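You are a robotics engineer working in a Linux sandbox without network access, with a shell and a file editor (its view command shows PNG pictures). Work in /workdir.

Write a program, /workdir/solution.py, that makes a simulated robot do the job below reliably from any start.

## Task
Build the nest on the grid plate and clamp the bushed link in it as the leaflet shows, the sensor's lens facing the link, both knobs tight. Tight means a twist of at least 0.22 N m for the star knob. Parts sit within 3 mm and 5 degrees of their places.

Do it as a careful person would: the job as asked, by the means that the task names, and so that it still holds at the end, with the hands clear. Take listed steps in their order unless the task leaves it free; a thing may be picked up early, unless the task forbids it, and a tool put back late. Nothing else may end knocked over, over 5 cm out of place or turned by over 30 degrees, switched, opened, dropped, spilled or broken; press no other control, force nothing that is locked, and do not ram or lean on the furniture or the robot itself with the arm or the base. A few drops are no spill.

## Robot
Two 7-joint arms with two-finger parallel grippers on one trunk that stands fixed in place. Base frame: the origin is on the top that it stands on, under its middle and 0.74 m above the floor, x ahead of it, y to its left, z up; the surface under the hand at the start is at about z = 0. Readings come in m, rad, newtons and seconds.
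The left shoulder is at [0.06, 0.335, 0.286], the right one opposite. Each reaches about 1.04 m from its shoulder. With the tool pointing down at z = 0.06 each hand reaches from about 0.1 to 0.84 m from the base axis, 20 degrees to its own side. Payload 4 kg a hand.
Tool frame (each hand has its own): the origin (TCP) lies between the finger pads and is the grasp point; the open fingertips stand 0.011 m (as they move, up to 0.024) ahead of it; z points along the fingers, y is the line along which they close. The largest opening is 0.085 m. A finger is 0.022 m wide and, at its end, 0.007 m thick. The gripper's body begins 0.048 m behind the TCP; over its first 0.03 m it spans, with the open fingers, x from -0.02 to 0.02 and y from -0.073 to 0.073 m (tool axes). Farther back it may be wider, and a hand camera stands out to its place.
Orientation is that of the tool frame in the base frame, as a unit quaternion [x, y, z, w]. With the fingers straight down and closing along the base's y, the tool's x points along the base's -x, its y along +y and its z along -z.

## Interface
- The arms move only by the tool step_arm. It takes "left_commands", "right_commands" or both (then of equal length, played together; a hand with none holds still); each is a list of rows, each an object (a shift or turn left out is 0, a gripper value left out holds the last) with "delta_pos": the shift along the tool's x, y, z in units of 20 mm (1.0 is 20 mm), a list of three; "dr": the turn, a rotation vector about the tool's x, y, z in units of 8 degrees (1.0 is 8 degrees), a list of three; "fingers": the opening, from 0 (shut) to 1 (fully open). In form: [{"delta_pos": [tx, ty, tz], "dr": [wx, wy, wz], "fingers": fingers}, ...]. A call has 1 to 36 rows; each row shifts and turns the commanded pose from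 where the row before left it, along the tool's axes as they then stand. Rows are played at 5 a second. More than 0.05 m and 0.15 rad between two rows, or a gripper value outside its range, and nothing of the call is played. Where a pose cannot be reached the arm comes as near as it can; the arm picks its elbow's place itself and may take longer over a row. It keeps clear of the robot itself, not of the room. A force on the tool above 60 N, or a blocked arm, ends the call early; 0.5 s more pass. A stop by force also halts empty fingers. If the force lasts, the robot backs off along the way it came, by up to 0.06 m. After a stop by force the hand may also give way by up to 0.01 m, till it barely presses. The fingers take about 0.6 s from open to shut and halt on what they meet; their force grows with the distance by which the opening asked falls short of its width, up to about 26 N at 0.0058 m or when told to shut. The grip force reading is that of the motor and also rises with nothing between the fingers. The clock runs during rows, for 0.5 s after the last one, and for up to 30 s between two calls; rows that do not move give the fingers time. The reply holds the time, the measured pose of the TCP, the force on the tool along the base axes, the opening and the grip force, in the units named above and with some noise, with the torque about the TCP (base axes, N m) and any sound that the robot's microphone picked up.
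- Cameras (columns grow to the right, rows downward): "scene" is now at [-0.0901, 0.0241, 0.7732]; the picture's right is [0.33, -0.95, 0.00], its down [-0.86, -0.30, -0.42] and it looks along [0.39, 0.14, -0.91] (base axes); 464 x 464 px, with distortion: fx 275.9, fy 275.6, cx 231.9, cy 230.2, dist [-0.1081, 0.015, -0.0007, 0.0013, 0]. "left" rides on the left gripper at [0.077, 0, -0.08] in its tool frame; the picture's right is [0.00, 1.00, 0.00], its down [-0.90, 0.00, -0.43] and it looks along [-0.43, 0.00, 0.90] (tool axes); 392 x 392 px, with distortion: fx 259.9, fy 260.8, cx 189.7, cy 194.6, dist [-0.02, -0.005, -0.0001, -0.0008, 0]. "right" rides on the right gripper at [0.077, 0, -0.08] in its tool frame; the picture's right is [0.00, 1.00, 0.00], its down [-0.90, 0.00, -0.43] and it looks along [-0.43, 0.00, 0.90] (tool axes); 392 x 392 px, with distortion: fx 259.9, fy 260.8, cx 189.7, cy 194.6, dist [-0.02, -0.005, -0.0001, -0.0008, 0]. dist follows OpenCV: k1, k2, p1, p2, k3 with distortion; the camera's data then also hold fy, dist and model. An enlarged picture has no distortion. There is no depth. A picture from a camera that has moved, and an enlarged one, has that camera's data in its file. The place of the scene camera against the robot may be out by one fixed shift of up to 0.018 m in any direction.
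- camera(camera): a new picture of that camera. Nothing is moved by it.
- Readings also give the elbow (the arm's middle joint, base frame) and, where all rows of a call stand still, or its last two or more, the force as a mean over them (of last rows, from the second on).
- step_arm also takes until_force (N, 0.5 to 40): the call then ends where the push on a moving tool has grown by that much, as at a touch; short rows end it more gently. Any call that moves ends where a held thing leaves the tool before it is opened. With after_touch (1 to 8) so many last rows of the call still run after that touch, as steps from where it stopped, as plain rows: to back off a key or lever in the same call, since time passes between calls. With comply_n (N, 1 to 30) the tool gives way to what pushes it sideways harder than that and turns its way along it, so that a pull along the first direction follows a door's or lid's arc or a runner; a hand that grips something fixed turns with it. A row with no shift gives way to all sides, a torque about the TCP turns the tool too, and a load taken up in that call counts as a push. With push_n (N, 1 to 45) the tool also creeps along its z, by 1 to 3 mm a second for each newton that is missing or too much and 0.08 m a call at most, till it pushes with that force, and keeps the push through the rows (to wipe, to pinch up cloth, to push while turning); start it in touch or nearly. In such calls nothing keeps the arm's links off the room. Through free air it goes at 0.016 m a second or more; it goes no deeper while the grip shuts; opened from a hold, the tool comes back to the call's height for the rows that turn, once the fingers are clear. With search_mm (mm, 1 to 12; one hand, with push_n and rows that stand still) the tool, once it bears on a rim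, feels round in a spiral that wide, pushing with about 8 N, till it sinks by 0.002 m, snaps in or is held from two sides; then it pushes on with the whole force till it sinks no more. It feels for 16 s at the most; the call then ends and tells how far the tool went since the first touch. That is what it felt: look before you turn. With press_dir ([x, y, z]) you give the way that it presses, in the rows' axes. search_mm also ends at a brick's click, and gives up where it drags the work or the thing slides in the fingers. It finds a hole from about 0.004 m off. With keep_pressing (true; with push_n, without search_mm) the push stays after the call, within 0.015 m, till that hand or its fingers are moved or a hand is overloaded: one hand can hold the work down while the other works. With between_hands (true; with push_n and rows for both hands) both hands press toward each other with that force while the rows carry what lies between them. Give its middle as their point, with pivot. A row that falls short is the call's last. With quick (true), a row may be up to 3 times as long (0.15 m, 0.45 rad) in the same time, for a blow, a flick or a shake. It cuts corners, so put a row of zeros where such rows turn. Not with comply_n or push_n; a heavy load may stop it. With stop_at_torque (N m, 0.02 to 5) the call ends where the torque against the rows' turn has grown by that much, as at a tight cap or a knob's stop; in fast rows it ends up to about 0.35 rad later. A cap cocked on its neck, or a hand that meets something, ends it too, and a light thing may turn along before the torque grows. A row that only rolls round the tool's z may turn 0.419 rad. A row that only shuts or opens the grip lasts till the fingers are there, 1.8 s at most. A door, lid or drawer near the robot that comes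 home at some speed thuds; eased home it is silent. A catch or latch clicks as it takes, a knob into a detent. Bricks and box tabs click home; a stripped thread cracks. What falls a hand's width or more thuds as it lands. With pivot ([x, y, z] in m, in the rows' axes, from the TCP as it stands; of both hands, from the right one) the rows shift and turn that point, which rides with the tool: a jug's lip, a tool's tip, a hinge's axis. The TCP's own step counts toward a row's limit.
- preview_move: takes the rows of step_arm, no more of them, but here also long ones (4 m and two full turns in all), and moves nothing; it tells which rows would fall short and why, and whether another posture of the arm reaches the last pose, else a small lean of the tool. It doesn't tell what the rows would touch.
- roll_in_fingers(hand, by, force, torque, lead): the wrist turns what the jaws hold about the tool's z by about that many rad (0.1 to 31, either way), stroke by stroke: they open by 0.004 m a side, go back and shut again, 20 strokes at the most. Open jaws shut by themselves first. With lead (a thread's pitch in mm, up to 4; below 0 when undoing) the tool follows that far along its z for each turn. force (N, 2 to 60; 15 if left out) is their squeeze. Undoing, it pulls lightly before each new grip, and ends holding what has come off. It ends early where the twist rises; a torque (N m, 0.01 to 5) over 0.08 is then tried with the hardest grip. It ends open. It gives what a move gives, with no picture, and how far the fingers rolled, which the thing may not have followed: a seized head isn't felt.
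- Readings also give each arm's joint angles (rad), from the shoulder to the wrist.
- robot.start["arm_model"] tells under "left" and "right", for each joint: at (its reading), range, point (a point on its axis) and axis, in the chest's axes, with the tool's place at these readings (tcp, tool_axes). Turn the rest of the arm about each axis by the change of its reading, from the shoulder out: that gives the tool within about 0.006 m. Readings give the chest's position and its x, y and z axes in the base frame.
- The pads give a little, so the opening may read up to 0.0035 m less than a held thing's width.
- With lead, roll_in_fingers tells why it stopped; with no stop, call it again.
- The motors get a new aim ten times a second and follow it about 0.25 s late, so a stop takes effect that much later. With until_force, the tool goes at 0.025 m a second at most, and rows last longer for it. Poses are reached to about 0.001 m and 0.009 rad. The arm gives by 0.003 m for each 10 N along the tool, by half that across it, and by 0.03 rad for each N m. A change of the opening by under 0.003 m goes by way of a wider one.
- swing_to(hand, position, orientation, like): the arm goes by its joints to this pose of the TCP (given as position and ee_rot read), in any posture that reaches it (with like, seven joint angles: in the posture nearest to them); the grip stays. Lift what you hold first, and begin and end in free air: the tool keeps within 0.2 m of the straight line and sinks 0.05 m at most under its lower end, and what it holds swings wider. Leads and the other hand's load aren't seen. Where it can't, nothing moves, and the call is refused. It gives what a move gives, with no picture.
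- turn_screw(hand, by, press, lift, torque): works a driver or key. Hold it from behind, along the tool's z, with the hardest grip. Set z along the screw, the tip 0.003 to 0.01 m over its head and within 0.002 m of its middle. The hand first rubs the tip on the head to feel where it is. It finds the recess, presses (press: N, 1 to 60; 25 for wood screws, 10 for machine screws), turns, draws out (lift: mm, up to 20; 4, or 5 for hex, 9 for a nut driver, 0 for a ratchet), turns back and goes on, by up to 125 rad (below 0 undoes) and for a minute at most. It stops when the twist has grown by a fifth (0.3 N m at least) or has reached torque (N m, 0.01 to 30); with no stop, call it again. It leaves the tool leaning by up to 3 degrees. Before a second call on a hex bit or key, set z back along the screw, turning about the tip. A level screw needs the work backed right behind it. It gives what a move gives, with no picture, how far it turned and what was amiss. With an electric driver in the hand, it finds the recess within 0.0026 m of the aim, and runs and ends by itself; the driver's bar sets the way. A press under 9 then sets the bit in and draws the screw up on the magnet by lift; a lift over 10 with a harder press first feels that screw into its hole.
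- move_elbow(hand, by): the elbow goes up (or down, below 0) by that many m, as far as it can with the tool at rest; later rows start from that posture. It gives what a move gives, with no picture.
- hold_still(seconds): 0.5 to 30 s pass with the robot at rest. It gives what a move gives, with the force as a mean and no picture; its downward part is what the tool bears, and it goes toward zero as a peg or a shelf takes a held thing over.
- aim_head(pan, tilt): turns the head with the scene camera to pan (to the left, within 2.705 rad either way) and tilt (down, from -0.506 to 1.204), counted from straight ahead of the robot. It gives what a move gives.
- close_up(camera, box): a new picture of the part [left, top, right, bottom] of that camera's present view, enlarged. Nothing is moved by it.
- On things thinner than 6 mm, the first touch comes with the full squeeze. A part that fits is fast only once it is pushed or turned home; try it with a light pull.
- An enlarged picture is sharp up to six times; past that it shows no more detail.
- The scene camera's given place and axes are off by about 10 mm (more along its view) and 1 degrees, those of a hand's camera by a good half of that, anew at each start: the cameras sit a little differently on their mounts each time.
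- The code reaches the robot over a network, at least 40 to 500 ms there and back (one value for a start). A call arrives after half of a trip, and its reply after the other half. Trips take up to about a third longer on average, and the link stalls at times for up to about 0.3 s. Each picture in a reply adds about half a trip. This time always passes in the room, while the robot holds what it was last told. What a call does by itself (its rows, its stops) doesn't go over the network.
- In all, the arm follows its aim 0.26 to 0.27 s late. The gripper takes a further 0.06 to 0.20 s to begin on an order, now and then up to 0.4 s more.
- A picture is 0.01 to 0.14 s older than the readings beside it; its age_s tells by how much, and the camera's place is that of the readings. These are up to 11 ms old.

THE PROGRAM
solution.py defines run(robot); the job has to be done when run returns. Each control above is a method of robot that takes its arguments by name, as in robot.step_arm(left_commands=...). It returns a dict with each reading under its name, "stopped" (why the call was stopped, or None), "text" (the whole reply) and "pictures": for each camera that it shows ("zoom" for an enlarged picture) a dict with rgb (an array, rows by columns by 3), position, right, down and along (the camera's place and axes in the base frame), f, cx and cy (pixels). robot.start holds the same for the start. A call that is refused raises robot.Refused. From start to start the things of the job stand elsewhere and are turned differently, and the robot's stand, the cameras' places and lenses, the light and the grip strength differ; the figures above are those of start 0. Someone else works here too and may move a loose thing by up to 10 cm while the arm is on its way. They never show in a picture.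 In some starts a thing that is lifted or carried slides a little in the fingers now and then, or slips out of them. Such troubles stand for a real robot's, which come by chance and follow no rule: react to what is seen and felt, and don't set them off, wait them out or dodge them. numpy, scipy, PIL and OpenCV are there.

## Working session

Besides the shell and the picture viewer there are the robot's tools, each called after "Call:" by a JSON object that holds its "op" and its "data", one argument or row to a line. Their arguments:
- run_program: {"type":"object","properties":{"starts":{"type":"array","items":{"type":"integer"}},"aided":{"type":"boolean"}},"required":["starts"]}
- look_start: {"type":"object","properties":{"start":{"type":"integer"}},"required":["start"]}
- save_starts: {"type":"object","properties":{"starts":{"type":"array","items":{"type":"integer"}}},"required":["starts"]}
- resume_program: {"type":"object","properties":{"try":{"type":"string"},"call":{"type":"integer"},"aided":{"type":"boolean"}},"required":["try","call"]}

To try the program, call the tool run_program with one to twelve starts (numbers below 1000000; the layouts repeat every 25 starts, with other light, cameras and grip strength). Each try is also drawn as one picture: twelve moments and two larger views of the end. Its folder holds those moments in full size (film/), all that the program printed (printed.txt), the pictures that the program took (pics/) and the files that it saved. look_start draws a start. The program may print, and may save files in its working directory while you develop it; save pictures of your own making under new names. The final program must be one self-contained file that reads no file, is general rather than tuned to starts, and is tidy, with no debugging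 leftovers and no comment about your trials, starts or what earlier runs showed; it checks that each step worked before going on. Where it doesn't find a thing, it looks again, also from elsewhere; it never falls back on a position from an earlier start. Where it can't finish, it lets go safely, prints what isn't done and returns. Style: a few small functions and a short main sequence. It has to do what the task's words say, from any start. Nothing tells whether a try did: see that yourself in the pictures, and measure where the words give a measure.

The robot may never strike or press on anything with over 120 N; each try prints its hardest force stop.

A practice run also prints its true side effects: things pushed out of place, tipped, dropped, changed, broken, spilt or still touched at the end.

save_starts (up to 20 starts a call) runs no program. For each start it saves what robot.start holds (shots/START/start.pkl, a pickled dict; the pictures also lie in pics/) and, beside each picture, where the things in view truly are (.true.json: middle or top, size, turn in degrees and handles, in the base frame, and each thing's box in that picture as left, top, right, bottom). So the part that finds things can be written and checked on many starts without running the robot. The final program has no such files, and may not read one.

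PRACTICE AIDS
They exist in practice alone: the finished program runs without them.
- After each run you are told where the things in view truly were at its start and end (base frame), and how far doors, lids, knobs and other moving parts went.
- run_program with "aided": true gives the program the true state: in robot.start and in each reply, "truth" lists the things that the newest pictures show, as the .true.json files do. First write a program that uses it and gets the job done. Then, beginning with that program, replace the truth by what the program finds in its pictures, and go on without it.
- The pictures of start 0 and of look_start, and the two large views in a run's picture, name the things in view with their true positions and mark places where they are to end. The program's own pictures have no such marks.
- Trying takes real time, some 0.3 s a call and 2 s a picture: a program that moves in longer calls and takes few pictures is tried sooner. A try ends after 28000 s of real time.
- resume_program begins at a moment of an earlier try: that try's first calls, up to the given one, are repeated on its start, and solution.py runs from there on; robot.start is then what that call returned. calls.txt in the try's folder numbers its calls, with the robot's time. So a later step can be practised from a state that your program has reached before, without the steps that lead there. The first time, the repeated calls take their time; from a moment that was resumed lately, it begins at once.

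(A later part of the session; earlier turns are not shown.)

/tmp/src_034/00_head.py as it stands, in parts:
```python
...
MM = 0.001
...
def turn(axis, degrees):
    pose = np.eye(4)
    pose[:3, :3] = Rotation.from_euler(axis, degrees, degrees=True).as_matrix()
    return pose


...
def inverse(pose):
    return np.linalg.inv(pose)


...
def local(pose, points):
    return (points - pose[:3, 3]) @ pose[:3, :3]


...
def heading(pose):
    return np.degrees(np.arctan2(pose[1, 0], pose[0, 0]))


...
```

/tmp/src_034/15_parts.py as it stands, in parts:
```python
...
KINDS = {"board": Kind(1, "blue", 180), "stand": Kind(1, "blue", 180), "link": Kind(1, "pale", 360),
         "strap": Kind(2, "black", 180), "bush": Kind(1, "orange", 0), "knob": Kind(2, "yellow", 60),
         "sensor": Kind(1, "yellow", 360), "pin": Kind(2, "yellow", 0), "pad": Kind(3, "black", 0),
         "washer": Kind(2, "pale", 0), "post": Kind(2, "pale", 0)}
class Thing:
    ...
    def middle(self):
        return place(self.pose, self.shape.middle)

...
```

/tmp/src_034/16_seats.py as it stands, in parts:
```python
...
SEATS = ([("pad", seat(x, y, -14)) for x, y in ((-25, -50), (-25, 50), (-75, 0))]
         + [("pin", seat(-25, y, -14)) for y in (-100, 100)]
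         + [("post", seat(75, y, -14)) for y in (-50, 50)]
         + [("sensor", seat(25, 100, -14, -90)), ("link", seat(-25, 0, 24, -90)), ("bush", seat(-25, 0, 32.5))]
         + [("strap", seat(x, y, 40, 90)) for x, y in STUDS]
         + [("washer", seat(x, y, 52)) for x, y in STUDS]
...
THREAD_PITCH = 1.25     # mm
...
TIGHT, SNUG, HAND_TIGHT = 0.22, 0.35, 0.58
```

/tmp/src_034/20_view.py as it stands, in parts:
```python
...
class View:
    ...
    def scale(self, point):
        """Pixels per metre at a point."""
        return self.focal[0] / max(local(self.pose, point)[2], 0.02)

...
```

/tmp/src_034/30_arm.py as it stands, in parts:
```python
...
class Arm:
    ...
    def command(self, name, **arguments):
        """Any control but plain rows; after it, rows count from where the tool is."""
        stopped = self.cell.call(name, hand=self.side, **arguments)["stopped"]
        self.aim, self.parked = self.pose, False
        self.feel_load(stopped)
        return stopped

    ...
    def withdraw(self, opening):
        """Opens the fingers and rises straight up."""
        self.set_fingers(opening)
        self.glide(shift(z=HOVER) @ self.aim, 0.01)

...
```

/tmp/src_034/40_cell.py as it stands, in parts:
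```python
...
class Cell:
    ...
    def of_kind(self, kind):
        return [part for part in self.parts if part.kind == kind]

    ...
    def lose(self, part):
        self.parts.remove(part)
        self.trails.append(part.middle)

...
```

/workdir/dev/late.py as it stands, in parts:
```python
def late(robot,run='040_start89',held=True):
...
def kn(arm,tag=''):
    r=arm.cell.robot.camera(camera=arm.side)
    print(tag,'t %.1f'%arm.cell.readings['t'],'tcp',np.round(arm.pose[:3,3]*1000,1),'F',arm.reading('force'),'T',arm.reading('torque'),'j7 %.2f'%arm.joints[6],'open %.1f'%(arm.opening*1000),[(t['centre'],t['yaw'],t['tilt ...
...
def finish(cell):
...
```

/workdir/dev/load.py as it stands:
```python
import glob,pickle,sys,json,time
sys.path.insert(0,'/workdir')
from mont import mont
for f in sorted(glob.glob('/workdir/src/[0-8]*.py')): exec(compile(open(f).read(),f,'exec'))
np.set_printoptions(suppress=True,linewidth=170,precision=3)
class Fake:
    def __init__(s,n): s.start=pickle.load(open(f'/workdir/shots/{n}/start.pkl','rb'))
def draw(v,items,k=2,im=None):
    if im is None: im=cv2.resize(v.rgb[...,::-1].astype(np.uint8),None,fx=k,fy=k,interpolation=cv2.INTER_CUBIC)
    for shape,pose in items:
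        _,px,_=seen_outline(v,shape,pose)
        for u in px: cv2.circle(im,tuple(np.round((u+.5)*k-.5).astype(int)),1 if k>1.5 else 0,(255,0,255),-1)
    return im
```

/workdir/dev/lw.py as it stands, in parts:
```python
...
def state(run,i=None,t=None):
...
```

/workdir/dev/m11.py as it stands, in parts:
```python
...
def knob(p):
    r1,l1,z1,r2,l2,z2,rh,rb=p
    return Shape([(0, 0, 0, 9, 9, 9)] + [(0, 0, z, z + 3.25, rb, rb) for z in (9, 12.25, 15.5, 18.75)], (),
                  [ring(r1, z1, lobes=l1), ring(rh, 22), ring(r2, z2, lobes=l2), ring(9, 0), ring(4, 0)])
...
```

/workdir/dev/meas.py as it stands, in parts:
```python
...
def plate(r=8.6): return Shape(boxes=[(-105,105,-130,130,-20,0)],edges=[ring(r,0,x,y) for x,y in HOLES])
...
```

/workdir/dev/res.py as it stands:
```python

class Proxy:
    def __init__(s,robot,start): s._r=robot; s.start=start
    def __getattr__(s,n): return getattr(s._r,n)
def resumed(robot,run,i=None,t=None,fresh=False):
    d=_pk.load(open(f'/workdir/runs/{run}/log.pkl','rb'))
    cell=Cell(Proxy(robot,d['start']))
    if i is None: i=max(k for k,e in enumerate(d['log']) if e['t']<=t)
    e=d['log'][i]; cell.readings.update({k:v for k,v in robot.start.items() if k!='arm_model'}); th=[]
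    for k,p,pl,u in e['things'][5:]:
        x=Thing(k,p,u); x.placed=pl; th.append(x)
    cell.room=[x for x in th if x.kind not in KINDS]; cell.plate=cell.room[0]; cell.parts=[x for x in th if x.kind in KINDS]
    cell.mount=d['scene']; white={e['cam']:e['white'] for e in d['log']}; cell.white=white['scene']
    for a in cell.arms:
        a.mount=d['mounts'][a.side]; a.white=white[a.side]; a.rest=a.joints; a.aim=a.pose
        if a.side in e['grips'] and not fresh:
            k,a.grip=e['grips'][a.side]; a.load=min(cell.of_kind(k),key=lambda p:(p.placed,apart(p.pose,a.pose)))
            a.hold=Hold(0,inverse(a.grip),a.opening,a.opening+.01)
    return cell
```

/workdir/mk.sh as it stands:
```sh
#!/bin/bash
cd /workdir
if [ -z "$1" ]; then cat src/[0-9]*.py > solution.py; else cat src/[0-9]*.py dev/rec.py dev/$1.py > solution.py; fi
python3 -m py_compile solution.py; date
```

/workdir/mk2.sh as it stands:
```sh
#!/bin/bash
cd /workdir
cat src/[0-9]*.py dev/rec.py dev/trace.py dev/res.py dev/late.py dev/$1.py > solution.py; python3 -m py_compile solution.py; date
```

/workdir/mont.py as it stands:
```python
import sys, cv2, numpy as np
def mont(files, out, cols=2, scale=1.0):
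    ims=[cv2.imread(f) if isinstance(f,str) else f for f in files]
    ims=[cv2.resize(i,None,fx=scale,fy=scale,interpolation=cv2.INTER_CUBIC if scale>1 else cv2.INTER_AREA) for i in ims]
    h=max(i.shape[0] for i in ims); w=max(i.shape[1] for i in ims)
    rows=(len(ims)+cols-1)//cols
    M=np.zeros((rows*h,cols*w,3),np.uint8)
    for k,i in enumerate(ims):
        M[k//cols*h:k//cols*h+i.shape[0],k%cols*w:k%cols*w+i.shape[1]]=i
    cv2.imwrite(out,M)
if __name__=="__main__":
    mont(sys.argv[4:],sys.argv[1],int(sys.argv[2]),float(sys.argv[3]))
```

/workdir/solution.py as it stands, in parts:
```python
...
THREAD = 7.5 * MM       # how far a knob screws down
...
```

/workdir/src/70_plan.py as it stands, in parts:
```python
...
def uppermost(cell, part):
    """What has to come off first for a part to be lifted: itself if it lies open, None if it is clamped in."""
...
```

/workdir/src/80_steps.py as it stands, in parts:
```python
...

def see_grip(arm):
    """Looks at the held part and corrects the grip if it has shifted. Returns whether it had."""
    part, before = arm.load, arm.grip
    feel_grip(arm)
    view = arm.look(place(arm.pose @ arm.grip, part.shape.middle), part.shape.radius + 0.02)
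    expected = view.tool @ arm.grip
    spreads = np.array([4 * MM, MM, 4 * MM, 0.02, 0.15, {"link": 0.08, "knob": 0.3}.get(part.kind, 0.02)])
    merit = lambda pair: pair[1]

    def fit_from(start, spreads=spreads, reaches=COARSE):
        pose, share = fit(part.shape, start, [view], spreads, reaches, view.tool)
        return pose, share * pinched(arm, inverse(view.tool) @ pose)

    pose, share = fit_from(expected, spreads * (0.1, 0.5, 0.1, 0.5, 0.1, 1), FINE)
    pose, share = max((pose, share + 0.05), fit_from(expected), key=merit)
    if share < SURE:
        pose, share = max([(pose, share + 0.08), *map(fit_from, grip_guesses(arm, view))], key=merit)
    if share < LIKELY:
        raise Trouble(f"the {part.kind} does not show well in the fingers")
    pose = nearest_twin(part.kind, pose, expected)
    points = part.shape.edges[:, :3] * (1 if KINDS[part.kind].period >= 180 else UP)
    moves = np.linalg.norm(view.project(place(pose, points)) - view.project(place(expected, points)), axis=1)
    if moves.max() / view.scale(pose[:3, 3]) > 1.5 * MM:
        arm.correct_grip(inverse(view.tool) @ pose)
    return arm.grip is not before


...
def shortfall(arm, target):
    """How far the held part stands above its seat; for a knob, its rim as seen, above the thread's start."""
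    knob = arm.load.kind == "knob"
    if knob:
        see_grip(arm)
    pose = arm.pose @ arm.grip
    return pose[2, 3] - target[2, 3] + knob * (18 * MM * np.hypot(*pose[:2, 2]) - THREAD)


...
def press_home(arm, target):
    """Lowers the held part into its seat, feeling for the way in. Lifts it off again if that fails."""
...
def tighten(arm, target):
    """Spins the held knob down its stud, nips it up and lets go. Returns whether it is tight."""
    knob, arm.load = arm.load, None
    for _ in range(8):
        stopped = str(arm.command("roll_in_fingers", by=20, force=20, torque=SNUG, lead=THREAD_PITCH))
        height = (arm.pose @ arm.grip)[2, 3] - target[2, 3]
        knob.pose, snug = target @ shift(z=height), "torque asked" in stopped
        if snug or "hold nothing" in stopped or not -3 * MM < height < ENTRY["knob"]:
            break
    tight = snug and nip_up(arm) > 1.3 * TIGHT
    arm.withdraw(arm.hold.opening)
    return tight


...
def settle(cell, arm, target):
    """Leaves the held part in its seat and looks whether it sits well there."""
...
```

```bash
cd /workdir && ls runs/*/log.pkl; df -h . | tail -1; cat > dev/t30.py <<'E'
exec(open('/workdir/dev/load.py').read()); exec(open('/workdir/dev/lw.py').read())
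def built():
    cell,d,i=state('040_start89',i=-1)
    cell.parts=[Thing(k,p,u) for k,p,pl,u in d['final'] if k in KINDS]
    for kind,pose in SEATS:
        p=next(p for p in cell.of_kind(kind) if not p.placed); p.pose=cell.plate.pose@pose; p.placed=True; p.upright=False
    for a,sg in zip(cell.arms,(1,-1)): a.rest=np.array([a.linkage.axes[0,2]*sg*np.radians(80),0,0,2,0,1.14,0])
    return cell
cell=built()
nm=lambda p: p and '%s(%d,%d)'%(p.kind,*np.round(local(cell.plate.pose,p.middle)[:2]*1000))
if __name__=='__main__':
  for drop in range(8):
    print(' '.join('%s>%s'%(nm(p),'=' if uppermost(cell,p) is p else nm(uppermost(cell,p))) for p in cell.parts if p.placed),'\n')
    cell.parts.remove(max(cell.parts,key=lambda p:p.middle[2]))
E
python3 dev/t30.py
```

```text
runs/004_start0/log.pkl
runs/005_start0/log.pkl
runs/006_start13/log.pkl
runs/006_start7/log.pkl
runs/006_start8/log.pkl
runs/007_start2/log.pkl
runs/009_start13/log.pkl
runs/033_start53/log.pkl
runs/033_start60/log.pkl
runs/033_start63/log.pkl
runs/033_start71/log.pkl
runs/033_start72/log.pkl
runs/033_start73/log.pkl
runs/040_start89/log.pkl
runs/043_start89/log.pkl
/dev/vda        252G  3.2G   78G   4% /
washer(25,50)>None pad(-25,-50)>None pad(-25,50)>None washer(25,-50)>None sensor(25,100)>= post(75,-50)>None pad(-75,0)>bush(-25,0) pin(-25,-100)>bush(-25,0) bush(-25,0)>= strap(25,50)>None strap(25,-50)>None link(-45,0)>bush(-25,0) knob(25,50)>None knob(25,-50)>None pin(-25,100)>bush(-25,0) post(75,50)>None 

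washer(25,50)>= pad(-25,-50)>None pad(-25,50)>washer(25,50) washer(25,-50)>None sensor(25,100)>= post(75,-50)>None pad(-75,0)>bush(-25,0) pin(-25,-100)>bush(-25,0) bush(-25,0)>= strap(25,50)>washer(25,50) strap(25,-50)>None link(-45,0)>bush(-25,0) knob(25,-50)>None pin(-25,100)>bush(-25,0) post(75,50)>washer(25,50) 

washer(25,50)>= pad(-25,-50)>washer(25,-50) pad(-25,50)>washer(25,50) washer(25,-50)>= sensor(25,100)>= post(75,-50)>washer(25,-50) pad(-75,0)>bush(-25,0) pin(-25,-100)>bush(-25,0) bush(-25,0)>= strap(25,50)>washer(25,50) strap(25,-50)>washer(25,-50) link(-45,0)>bush(-25,0) pin(-25,100)>bush(-25,0) post(75,50)>washer(25,50) 

pad(-25,-50)>washer(25,-50) pad(-25,50)>strap(25,50) washer(25,-50)>= sensor(25,100)>= post(75,-50)>washer(25,-50) pad(-75,0)>bush(-25,0) pin(-25,-100)>bush(-25,0) bush(-25,0)>= strap(25,50)>= strap(25,-50)>washer(25,-50) link(-45,0)>bush(-25,0) pin(-25,100)>bush(-25,0) post(75,50)>strap(25,50) 

pad(-25,-50)>strap(25,-50) pad(-25,50)>strap(25,50) sensor(25,100)>= post(75,-50)>strap(25,-50) pad(-75,0)>bush(-25,0) pin(-25,-100)>bush(-25,0) bush(-25,0)>= strap(25,50)>= strap(25,-50)>= link(-45,0)>bush(-25,0) pin(-25,100)>bush(-25,0) post(75,50)>strap(25,50) 

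pad(-25,-50)>strap(25,-50) pad(-25,50)>strap(25,50) sensor(25,100)>= post(75,-50)>strap(25,-50) pad(-75,0)>strap(25,50) pin(-25,-100)>strap(25,50) strap(25,50)>= strap(25,-50)>= link(-45,0)>strap(25,50) pin(-25,100)>strap(25,50) post(75,50)>strap(25,50) 

pad(-25,-50)>strap(25,-50) pad(-25,50)>strap(25,-50) sensor(25,100)>= post(75,-50)>strap(25,-50) pad(-75,0)>strap(25,-50) pin(-25,-100)>strap(25,-50) strap(25,-50)>= link(-45,0)>strap(25,-50) pin(-25,100)>strap(25,-50) post(75,50)>= 

pad(-25,-50)>link(-45,0) pad(-25,50)>link(-45,0) sensor(25,100)>= post(75,-50)>= pad(-75,0)>link(-45,0) pin(-25,-100)>link(-45,0) link(-45,0)>= pin(-25,100)>link(-45,0) post(75,50)>= 
```

```bash
cd /workdir && cat > dev/y4.py <<'E'
def run(robot):
    cell,arm,target=late(robot); kn(arm,'start')
    target=target@turn('z',heading(inverse(target)@arm.pose@arm.grip))
    try:
        ok=press_home(arm,target); kn(arm,'pressed %s'%ok)
        if ok: settle(cell,arm,target); kn(arm,'settled')
    except Trouble as t: print(t)
    finish(cell)
E
./mk2.sh y4
```

```text
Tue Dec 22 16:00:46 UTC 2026
```

Call:
{"op": "resume_program", "data": {
  "try": "038_start89",
  "call": 458,
  "aided": true
}}

```text
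start 89: the program ran to its end; ended at 1418 s after 163 calls; force stops 0; side effects: none; picture: runs/045_start89/film.png
truly, at the start (base frame, m): rest pad middle [0.469, 0.283, 0.019], turned 28.0 degrees; rest pad middle [0.35, 0.666, 0.019], turned 168.0 degrees; rest pad middle [0.511, 0.598, 0.019], turned -51.0 degrees; part sensor middle [0.425, 0.379, 0.03], turned 16.0 degrees; locating pin middle [0.145, 0.34, 0.03], turned 160.0 degrees; locating pin middle [0.273, 0.648, 0.03], turned -94.0 degrees; heel post middle [0.651, 0.509, 0.027], turned 166.0 degrees; alloy link middle [0.218, -0.061, 0.017], turned 96.0 degrees; orange bush middle [0.182, 0.143, 0.018], turned -68.0 degrees; clamp strap middle [0.39, -0.037, 0.006], turned -154.0 degrees; thick washer middle [0.423, 0.545, 0.011], turned -86.0 degrees; clamp strap middle [0.561, -0.067, 0.006], turned -42.0 degrees; thick washer middle [0.427, 0.485, 0.011], turned -86.0 degrees; star knob middle [0.335, -0.216, 0.011], turned 61.0 degrees; star knob middle [0.418, -0.199, 0.011], turned -164.0 degrees; leaflet middle [0.615, 0.219, 0.133], turned -89.0 degrees
truly, at the end (base frame, m): part sensor middle [0.355, 0.3, 0.048], turned -90.0 degrees; alloy link middle [0.285, 0.2, 0.073], turned -90.0 degrees; orange bush middle [0.306, 0.2, 0.081], turned -98.0 degrees; clamp strap middle [0.354, 0.249, 0.078], turned -89.0 degrees; thick washer middle [0.355, 0.15, 0.087], turned -104.0 degrees; clamp strap middle [0.356, 0.15, 0.078], turned 90.0 degrees; star knob middle [0.355, 0.25, 0.101], turned 4.0 degrees; star knob middle [0.355, 0.15, 0.101], turned 114.0 degrees; blue parts board middle [0.325, 0.495, 0.011], turned -90.0 degrees; washer stand middle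 [0.425, 0.515, 0.006], turned -86.0 degrees
start t 843.3 tcp [355.  250.4 132.5] F [ 0.8 -0.1  0.4] T [-0.01  0.01  0.02] j7 -0.25 open 33.8 [([0.356, 0.25, 0.111], 66.0, 10, [0.096, 0.126])]
pressed True t 879.7 tcp [355.1 250.9 127.8] F [-0.1  0.2  0.3] T [-0.01  0.06 -0.01] j7 1.27 open 33.0 [([0.355, 0.25, 0.108], -33.0, 0, [0.097, 0.119])]
1115 The knob bears a twist of 0.48 N m.
settled t 1118.1 tcp [354.  249.8 172.9] F [ 0.4 -0.5  0.3] T [ 0.01  0.01 -0.01] j7 2.00 open 45.3 [([0.355, 0.25, 0.101], 4.0, 0, [0.09, 0.112])]
1406 The knob bears a twist of 0.50 N m.
open []
```

```bash
cd /workdir && grep -v "step_arm {} .*ff 2\|travel" runs/045_start89/debug.txt | cut -c1-190
```

```text
    3   843   0 > press_home left 
    7   846   0       #2 step_arm {'until_force': 6} [354.8 249.5 132.4] F [-0.8, -0.2, 1.6] open 33.8 Tz 0.04 ff 21.6 j7 -0.236 stopped in row 5 (left hand): the force on the tool changed b
    7   846   0 > see_grip left
    8   846   1     inhand 0.37 [-0.1  0.2  0.1] [ 0.1  0.6 -5.7]
    8   846   1     inhand 0.88 [1.  0.  1.3] [ 0.2  9.6 -6.4]
    8   846   1 < see_grip True
    8   846   1     shortfall 0.004879
   10   848   1       #4 step_arm {'push_n': 9} [354.9 249.4 132.3] F [-2.0, 0.6, 9.8] open 33.8 Tz 0.04 ff 22.0 j7 -0.236 None
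   10   848   1 > see_grip left
   11   848   2     inhand 0.89 [ 0. -0. -0.] [ 0.1  0.  -0.1]
   11   848   2     inhand 0.89 [ 0.1 -0.  -0.1] [ 0.1  0.1 -0. ]
   11   848   2 < see_grip False
   11   848   2     shortfall 0.00478
   23   857   2       #6 step_arm {'push_n': 9, 'search_mm': 3} [353.6 250.2 130. ] F [-0.2, 0.6, 0.0] open 33.0 Tz 0.01 ff 21.7 j7 -0.234 stopped in row 3 (left hand): it sank and bears aga
   23   857   2 > see_grip left
   24   857   3     inhand 0.22 [ 0.2 -0.4  0. ] [ 0.  -0.5  2.3]
   24   857   3     inhand 0.84 [ 0.3  0.  -0.5] [-0.5 -9.7 -1.3]
   24   857   3 < see_grip False
   24   857   3     shortfall 0.002646
   49   875   3       #8 step_arm {'push_n': 9, 'search_mm': 3} [354.  250.  128.4] F [-1.8, -1.6, -0.3] open 33.0 Tz -0.01 ff 22.1 j7 -0.243 None
   49   875   3 > see_grip left
   50   875   4     inhand 0.33 [ 0.3 -0.1  0.2] [-0.1 -0.5 -1.6]
   50   875   4     inhand 0.83 [ 0.2  0.  -2.1] [-0.8 -9.5 -1.2]
   50   875   4 < see_grip True
   50   875   4     shortfall 2.226e-05
   57   878   4       #10 step_arm {'push_n': 4} [355.1 250.9 127.8] F [-0.9, -0.3, 3.2] open 33.0 Tz 0.07 ff 21.8 j7 1.272 None
   59   880   4       #11 step_arm {'until_force': 4} [355.1 250.9 127.8] F [-0.1, 0.2, 0.3] open 33.0 Tz -0.01 ff 21.7 j7 1.271 stopped in row 2 (left hand): the force on the tool changed b
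   59   880   4     bears_pull True
   59   880   4     start_thread True
   59   880   4 < press_home True
   60   880   4 > settle  left 
   60   880   4 > tighten left 
  128   945   4       #12 roll_in_fingers {'by': 20, 'force': 20, 'torque': 0.35, 'lead': 1.25} [354.8 250.2 125.8] F [-0.1, -0.5, -0.6] open 51.0 Tz -0.02 ff 0.1 j7 3.07 None
  199  1005   4       #13 roll_in_fingers {'by': 20, 'force': 20, 'torque': 0.35, 'lead': 1.25} [355.3 250.5 123.7] F [-0.7, -0.1, 0.7] open 51.0 Tz 0.01 ff 0.1 j7 3.067 None
  269  1060   4       #14 roll_in_fingers {'by': 20, 'force': 20, 'torque': 0.35, 'lead': 1.25} [355.4 250.1 122.3] F [-0.1, -0.5, 0.7] open 51.0 Tz 0.01 ff 0.0 j7 2.016 the twist at the wri
  275  1068   4       #15 step_arm {} [355.1 250.2 122.3] F [0.0, -0.4, 0.1] open 51.0 Tz -0.02 ff 0.1 j7 0.572 None
  291  1074   4       #21 step_arm {} [355.5 249.3 122.6] F [-1.5, -0.3, 2.2] open 35.1 Tz 0.07 ff 19.9 j7 0.696 None
  293  1075   4       #22 step_arm {} [355.5 248.7 122.7] F [-1.4, -0.4, 2.5] open 35.1 Tz 0.06 ff 19.4 j7 0.723 None
  296  1076   4       #23 step_arm {} [355.4 248.7 122.8] F [0.5, -1.4, -0.5] open 34.7 Tz 0.03 ff 18.5 j7 0.73 None
  299  1076   4       #24 step_arm {} [355.4 249.5 122.5] F [-2.5, -2.8, 4.0] open 34.4 Tz -0.02 ff 18.3 j7 0.763 None
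  301  1078   4       #25 step_arm {} [355.3 250.  122.5] F [1.1, -2.0, 0.5] open 34.0 Tz -0.06 ff 17.8 j7 0.787 None
  398  1115   4 NOTE The knob bears a twist of 0.48 N m.
  400  1116   4       #67 step_arm {} [355.3 251.2 122.1] F [-0.5, -0.2, 0.0] open 45.3 Tz -0.02 ff 0.0 j7 1.887 None
  402  1118   4       #68 step_arm {} [354.  249.8 172.9] F [0.4, -0.5, 0.3] open 45.3 Tz -0.01 ff 0.0 j7 1.995 None
  402  1118   4 < tighten True
  403  1118   5 > misfit  knob[355.  249.9 101.8] l0 h-90  []
  403  1118   5     refit 0.77 knob[354.2 249.9 100.9] l1 h-86 d [-0.8 -0.   0.4] dh 4.2
  411  1128   6 > misfit  sensor[355.  299.9  47.3] l0 h-90  []
  411  1128   6     refit 0.68 sensor[354.  301.1  44.5] l1 h-89 d [-1.   1.2 -2.8] dh 0.9
  411  1128   6 < misfit sits askew
  417  1136   8 > misfit  sensor[354.  301.1  44.5] l1 h-89  [, ]
  417  1136   8     refit 0.65 sensor[355.1 299.6  47.2] l0 h-90 d [ 0.1 -0.3 -0.1] dh 0.6
  420  1139   9 > misfit  strap[354.8 149.9  77.5] l0 h90  []
  420  1139   9     refit 0.90 strap[355.9 149.4  78.5] l1 h90 d [ 1.1 -0.5  1. ] dh 0.3
  420  1139   9 > next_plan  knob  0
  420  1139   9 < next_plan plan knob[ 417.4 -198.5   11. ] l0 h-14 left cost 0.3 hold 0.0 slant 0 w35 open 45
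  420  1139   9 > take  plan knob[ 417.4 -198.5   11. ] l0 h-14 left cost 0.3 hold 0.0 slant 0 w35 open 45
  421  1141   9       #81 step_arm {} [349.2 151.1 185. ] F [-0.4, 0.1, 0.4] open 45.3 Tz -0.03 ff 0.0 j7 -0.358 None
  422  1143   9       #82 swing_to {} [426.8 -21.8 169.9] F [0.2, -0.4, 0.4] open 45.3 Tz -0.02 ff 0.0 j7 -0.798 None
  424  1145   9       #83 swing_to {} [ 416.9 -198.6  116.5] F [-0.5, 0.6, 0.7] open 45.3 Tz -0.01 ff 0.0 j7 -1.244 None
  425  1146   9       #84 swing_to {} [ 417.1 -198.3   81.9] F [0.3, 0.7, 0.5] open 45.3 Tz -0.02 ff 0.1 j7 -1.243 None
  425  1146   9 > sight  left knob[ 417.4 -198.5   11. ] l0 h-14
  426  1146  10 study left [] []
  427  1146  11     refit 0.80 knob[ 418.3 -198.2   11. ] l0 h-14 d [-0.   0.1  0. ] dh -0.2
  428  1148  11       #87 step_arm {} [ 418.7 -197.5   64.2] F [1.4, -0.1, 0.1] open 45.3 Tz 0.01 ff 0.0 j7 -1.239 None
  429  1151  11       #88 step_arm {'until_force': 5} [ 417.7 -198.9   33.2] F [0.9, 0.2, -1.2] open 45.3 Tz 0.04 ff 0.1 j7 -1.241 None
  433  1155  11 > see_grip left
  434  1155  12     inhand 0.86 [ 0.1 -0.   0.4] [-0.1  0.7  0.1]
  434  1155  12     inhand 0.87 [-0.  -0.   0.6] [-0.2  0.8  0. ]
  434  1155  12 < see_grip False
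  434  1155  12 > bring left 
  440  1161  12 > see_grip left
  441  1161  13     inhand 0.87 [ 0.2 -0.1  0.3] [-0.1  0.6 -0.1]
  441  1161  13     inhand 0.87 [ 0.1 -0.   0.4] [-0.2  0.8 -0.1]
  441  1161  13 < see_grip False
  441  1161  13 < bring [, True]
  441  1161  13 > press_home left 
  444  1165  13       #97 step_arm {'until_force': 6} [354.6 150.  131.2] F [0.3, -0.6, 0.1] open 35.9 Tz 0.0 ff 22.2 j7 -0.553 stopped in row 6 (left hand): the force on the tool changed by
  444  1165  13 > see_grip left
  445  1165  14     inhand 0.84 [ 0.2 -0.   0.4] [-0.   0.3 -0.1]
  445  1165  14     inhand 0.86 [-0.3  0.   1. ] [-0.1  0.   0.1]
  445  1165  14 < see_grip False
  445  1165  14     shortfall 0.0008333
  449  1168  14       #99 step_arm {'push_n': 4} [355.  150.4 130.8] F [0.8, 0.9, 4.9] open 35.9 Tz -0.01 ff 21.9 j7 0.915 None
  451  1170  14       #100 step_arm {'until_force': 4} [355.  150.4 130.8] F [3.7, 1.0, 0.0] open 35.9 Tz 0.01 ff 22.2 j7 0.913 stopped in row 5 (left hand): the force on the tool changed by
  451  1170  14     bears_pull True
  451  1170  14     start_thread True
  451  1170  14 < press_home True
  451  1170  14 > settle  left 
  451  1170  14 > tighten left 
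  505  1234  14       #101 roll_in_fingers {'by': 20, 'force': 20, 'torque': 0.35, 'lead': 1.25} [354.8 149.8 128.4] F [-0.2, 0.2, -0.2] open 54.0 Tz -0.01 ff 0.0 j7 3.042 None
  557  1294  14       #102 roll_in_fingers {'by': 20, 'force': 20, 'torque': 0.35, 'lead': 1.25} [355.1 149.8 126.8] F [0.2, 0.0, 0.1] open 54.0 Tz 0.01 ff 0.2 j7 3.049 None
  622  1350  14       #103 roll_in_fingers {'by': 20, 'force': 20, 'torque': 0.35, 'lead': 1.25} [355.3 149.9 125.4] F [0.6, 0.5, 0.6] open 53.6 Tz 0.01 ff 0.0 j7 2.22 the twist at the wrist
  627  1358  14       #104 step_arm {} [355.5 150.  124.9] F [0.6, -0.4, 0.1] open 53.6 Tz -0.01 ff 0.1 j7 0.709 None
  748  1406  14 NOTE The knob bears a twist of 0.50 N m.
  750  1407  14       #156 step_arm {} [355.2 150.  125.4] F [-0.4, 0.9, 0.0] open 45.7 Tz 0.01 ff 0.0 j7 2.084 None
  752  1410  14       #157 step_arm {} [354.9 149.9 174.9] F [-0.5, 0.4, -0.2] open 45.7 Tz -0.02 ff 0.1 j7 2.185 None
  752  1410  14 < tighten True
  753  1410  15 > misfit  knob[354.8 149.9 103. ] l0 h-30  []
  753  1410  15     refit 0.72 knob[354.2 150.  101.5] l1 h-38 d [-0.7  0.1  1. ] dh -7.5
  753  1410  15 NOTE A knob is in its place.
```

```bash
cd /workdir && cat > dev/ed.py <<'E'
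def sub(f,a,b):
    s=open(f).read(); assert s.count(a)==1,(f,a,s.count(a)); open(f,'w').write(s.replace(a,b))
E
python3 - <<'E'
exec(open('dev/ed.py').read())
f='src/80_steps.py'
sub(f,'def see_grip(arm):','def see_grip(arm, slack=1.5 * MM):')
sub(f,'view.scale(pose[:3, 3]) > 1.5 * MM:','view.scale(pose[:3, 3]) > slack:')
sub(f,'''    if knob:
        see_grip(arm)
''','''    if knob:
        see_grip(arm, 0.7 * MM)
''')
E
cat > dev/y5.py <<'E'
class Done(BaseException): pass
def tighten(arm,target): raise Done()
def run(robot):
    cell,arm,target=late(robot); knob,arm.load=arm.load,None
    print(arm.command("roll_in_fingers", by=20, force=20, torque=SNUG, lead=THREAD_PITCH)); arm.withdraw(.045); kn(arm,'dropped')
    knob.pose=target; cell.lose(knob)
    try: finish(cell)
    except Done: kn(arm,'threaded')
E
./mk2.sh y5
```

```text
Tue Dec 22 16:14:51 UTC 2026
```

Call:
{"op": "resume_program", "data": {
  "try": "038_start89",
  "call": 458,
  "aided": true
}}

```text
start 89: the program ran to its end; ended at 1872 s after 485 calls; force stops 0; side effects: star knob is still touched; picture: runs/046_start89/film.png
truly, at the start (base frame, m): rest pad middle [0.469, 0.283, 0.019], turned 28.0 degrees; rest pad middle [0.35, 0.666, 0.019], turned 168.0 degrees; rest pad middle [0.511, 0.598, 0.019], turned -51.0 degrees; part sensor middle [0.425, 0.379, 0.03], turned 16.0 degrees; locating pin middle [0.145, 0.34, 0.03], turned 160.0 degrees; locating pin middle [0.273, 0.648, 0.03], turned -94.0 degrees; heel post middle [0.651, 0.509, 0.027], turned 166.0 degrees; alloy link middle [0.218, -0.061, 0.017], turned 96.0 degrees; orange bush middle [0.182, 0.143, 0.018], turned -68.0 degrees; clamp strap middle [0.39, -0.037, 0.006], turned -154.0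 degrees; thick washer middle [0.423, 0.545, 0.011], turned -86.0 degrees; clamp strap middle [0.561, -0.067, 0.006], turned -42.0 degrees; thick washer middle [0.427, 0.485, 0.011], turned -86.0 degrees; star knob middle [0.335, -0.216, 0.011], turned 61.0 degrees; star knob middle [0.418, -0.199, 0.011], turned -164.0 degrees; leaflet middle [0.615, 0.219, 0.133], turned -89.0 degrees
truly, at the end (base frame, m): rest pad middle [0.255, 0.2, 0.037], turned 58.0 degrees; rest pad middle [0.305, 0.25, 0.037], turned -36.0 degrees; part sensor middle [0.355, 0.3, 0.048], turned -89.0 degrees; locating pin middle [0.305, 0.3, 0.048], turned 160.0 degrees; heel post middle [0.405, 0.15, 0.045], turned 128.0 degrees; heel post middle [0.405, 0.25, 0.045], turned 76.0 degrees; alloy link middle [0.285, 0.2, 0.073], turned -90.0 degrees; orange bush middle [0.305, 0.2, 0.082], turned -81.0 degrees; clamp strap middle [0.354, 0.251, 0.078], turned -90.0 degrees; thick washer middle [0.355, 0.149, 0.087], turned -23.0 degrees; clamp strap middle [0.355, 0.151, 0.078], turned 90.0 degrees; thick washer middle [0.355, 0.251, 0.087], turned -68.0 degrees; star knob middle [0.45, 0.411, 0.017], turned 18.0 degrees; star knob middle [0.355, 0.25, 0.108], turned -168.0 degrees; leaflet middle [0.615, 0.219, 0.133], turned -89.0 degrees; blue parts board middle [0.325, 0.495, 0.011], turned -90.0 degrees
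the grip shut on nothing
dropped t 871.6 tcp [353.9 247.4 178.7] F [ 0.2  0.7 -0.2] T [ 0.   -0.01 -0.01] j7 0.77 open 44.7 [([0.33, 0.269, 0.049], -89.0, 90, [0.025, 0.072])]
1264 Another go at the strap: the knob slipped out of the fingers
1529 Another go at the link: the knob needs another grip
1557 Another go at the link: the knob needs another grip
1569 Another go at the link: the knob needs another grip
threaded t 1872.1 tcp [355.3 251.2 130.1] F [2.4 3.6 0.5] T [0.   0.03 0.02] j7 1.24 open 33.5 [([0.45, 0.411, 0.017], 18.0, 90, [-0.007, 0.04]), ([0.355, 0.25, 0.108], -168.0, 0, [0.097, 0.119])]
```

```bash
cd /workdir && grep "next_plan\|NOTE\|inspected\|press_home\|set_down\|shortfall" runs/046_start89/debug.txt | cut -c1-170
```

```text
  303  1165  43   inspected [knob[329.7 268.2  47.4] l89 h101]
  303  1165  43   inspected []
  312  1175  46 > next_plan  knob  0
  313  1175  46 < next_plan plan washer[355.  249.9  86.5] l0 h-0 left cost 16.1 hold 1.2 slant 0 w26 open 36
  334  1196  49 > set_down  left 
  340  1201  49 > next_plan  washer  0
  340  1201  49 < next_plan plan strap[355.  249.9  77.5] l0 h90 left cost 13.6 hold 0.0 slant 0 w24 open 34
  367  1221  52 > set_down  left 
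  373  1227  52 > next_plan  strap  0
  389  1227  52 < next_plan plan knob[329.7 268.2  47.4] l89 h101 left cost 46.0 hold 7.3 slant 32 w34 open 37
  422  1264  54 NOTE Another go at the strap: the knob slipped out of the fingers
  539  1365  77   inspected [knob[325.8 272.8  46.5] l89 h98]
  539  1365  77 > next_plan  strap  1
  539  1365  77 < next_plan plan bush[304.9 199.9  81.3] l0 h-0 left cost 18.6 hold 1.2 slant 0 w36 open 46
  564  1387  80 > set_down  left 
  570  1392  80 > next_plan  bush  0
  571  1392  80 < next_plan plan washer[354.8 149.9  86.5] l0 h-0 left cost 16.0 hold 1.2 slant 0 w26 open 36
  593  1411  83 > set_down  left 
  599  1417  83 > next_plan  bush  1
  600  1417  83 < next_plan plan strap[354.8 149.9  77.5] l0 h90 right cost 18.2 hold 0.0 slant 0 w24 open 34
  638  1453  86 > set_down  right 
  645  1458  86 > next_plan  bush  2
  645  1458  86 < next_plan plan link[285.4 199.9  72.5] l0 h-90 left cost 20.8 hold 0.1 slant 10 w48 open 58
  692  1497  89 > set_down  left 
  698  1503  89 > next_plan  link  0
  714  1503  89 < next_plan plan knob[325.8 272.8  46.5] l89 h98 left cost 35.6 hold 7.6 slant 14 w14 open 19
  736  1529  91 NOTE Another go at the link: the knob needs another grip
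  736  1529  91 > next_plan  link  1
  753  1529  91 < next_plan plan knob[326.9 272.5  46.9] l89 h-93 left cost 44.8 hold 8.0 slant 13 w13 open 18
  774  1557  93 NOTE Another go at the link: the knob needs another grip
  774  1557  93 > next_plan  link  2
  775  1557  93 < next_plan plan knob[327.7 272.3  47.4] l91 h87 left cost 59.6 hold 5.1 slant 24 w35 open 40
  787  1569  95 NOTE Another go at the link: the knob needs another grip
  787  1569  95 > next_plan  link  3
  802  1569  95 < next_plan plan knob[326.8 272.4  47.5] l88 h104 left cost 59.4 hold 5.4 slant 16 w35 open 43
  832  1603  98 > set_down  left 
  853  1620 100   inspected [knob[449.5 410.9  15.8] l89 h-157]
  853  1620 100 > next_plan  link  4
  853  1620 100 < next_plan plan link[ 57.5 681.7  17. ] l0 h-75 left cost 0.6 hold 0.0 slant 0 w48 open 58
  890  1649 104 > press_home left 
  898  1655 104     shortfall 0.000599
  898  1655 104 < press_home True
  902  1659 105 NOTE A link is in its place.
  902  1659 105 > next_plan  bush  0
  902  1659 105 < next_plan plan bush[273.  -41.   17.2] l0 h-0 left cost 2.0 hold 1.2 slant 0 w36 open 46
  922  1677 109 > press_home left 
  931  1683 109     shortfall -0.0001067
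  931  1683 109 < press_home True
  935  1687 110 NOTE A bush is in its place.
  935  1687 110 > next_plan  strap  0
  935  1687 110 < next_plan plan strap[198.7 -89.9   6. ] l0 h45 left cost 1.6 hold 0.0 slant 0 w24 open 34
  957  1708 115 > press_home left 
  962  1713 115     shortfall 0.01772
  963  1714 115     shortfall 0.01762
  968  1718 115     shortfall -0.0001802
  968  1718 115 < press_home True
  971  1721 116 NOTE A strap is in its place.
  971  1721 116 > next_plan  strap  0
  971  1721 116 < next_plan plan strap[100.6 160.3   6. ] l0 h120 right cost 2.2 hold 0.0 slant 0 w24 open 34
 1000  1752 120 > press_home right 
 1005  1759 120     shortfall 0.0004987
 1005  1759 120 < press_home True
 1009  1762 121 NOTE A strap is in its place.
 1009  1762 121 > next_plan  washer  0
 1009  1762 121 < next_plan plan washer[374.9 -65.6   3. ] l0 h-30 right cost 3.5 hold 1.2 slant 0 w26 open 36
 1028  1782 125 > press_home right 
 1033  1787 125     shortfall 0.0054
 1035  1788 125     shortfall 9.913e-05
 1037  1790 125 < press_home True
 1042  1794 126 NOTE A washer is in its place.
 1042  1794 126 > next_plan  washer  0
 1042  1794 126 < next_plan plan washer[499.7 -90.4   3. ] l0 h15 right cost 3.5 hold 1.2 slant 0 w26 open 36
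 1060  1812 130 > press_home right 
 1066  1818 130     shortfall 0.0004992
 1066  1818 130 < press_home True
 1071  1821 131 NOTE A washer is in its place.
 1088  1842 134 > next_plan  knob  0
 1088  1842 134 < next_plan plan knob[ 417.5 -199.    11. ] l0 h-13 left cost 0.4 hold 0.0 slant 0 w35 open 45
 1111  1864 138 > press_home left 
 1116  1867 139     shortfall 0.0002505
 1123  1872 139 < press_home True
```

```bash
cd /workdir && python3 - <<'E'
exec(open('dev/ed.py').read())
sub('src/80_steps.py','"hold nothing" in stopped','"nothing" in stopped')
sub('src/80_steps.py','''    """How far the held part stands above its seat; for a knob, its rim as seen, above the thread's start."""
    knob = arm.load.kind == "knob"
    if knob:
        see_grip(arm, 0.7 * MM)
    pose = arm.pose @ arm.grip
    return pose[2, 3] - target[2, 3] + knob * (18 * MM * np.hypot(*pose[:2, 2]) - THREAD)
''','''    """How far the held part is above its seat, or a knob's highest side above the start of its thread."""
    if arm.load.kind != "knob":
        return (arm.pose @ arm.grip)[2, 3] - target[2, 3]
    see_grip(arm, 0.7 * MM)     # the hand's height alone does not tell whether a knob has tipped on the stud's end
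    pose = arm.pose @ arm.grip
    return pose[2, 3] - target[2, 3] - THREAD + arm.load.shape.size[0] / 2 * np.hypot(*pose[:2, 2])
''')
E
./mk.sh && cp solution.py /tmp/final_047.py && awk 'length>120' solution.py; python3 -m pyflakes solution.py 2>&1 | head; grep -n "open(\|pickle\|truth\|dbg" solution.py; diff /tmp/final_034.py solution.py | grep -c '^[<>]'
```

```text
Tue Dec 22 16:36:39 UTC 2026
python3.13: No module named pyflakes
82
```

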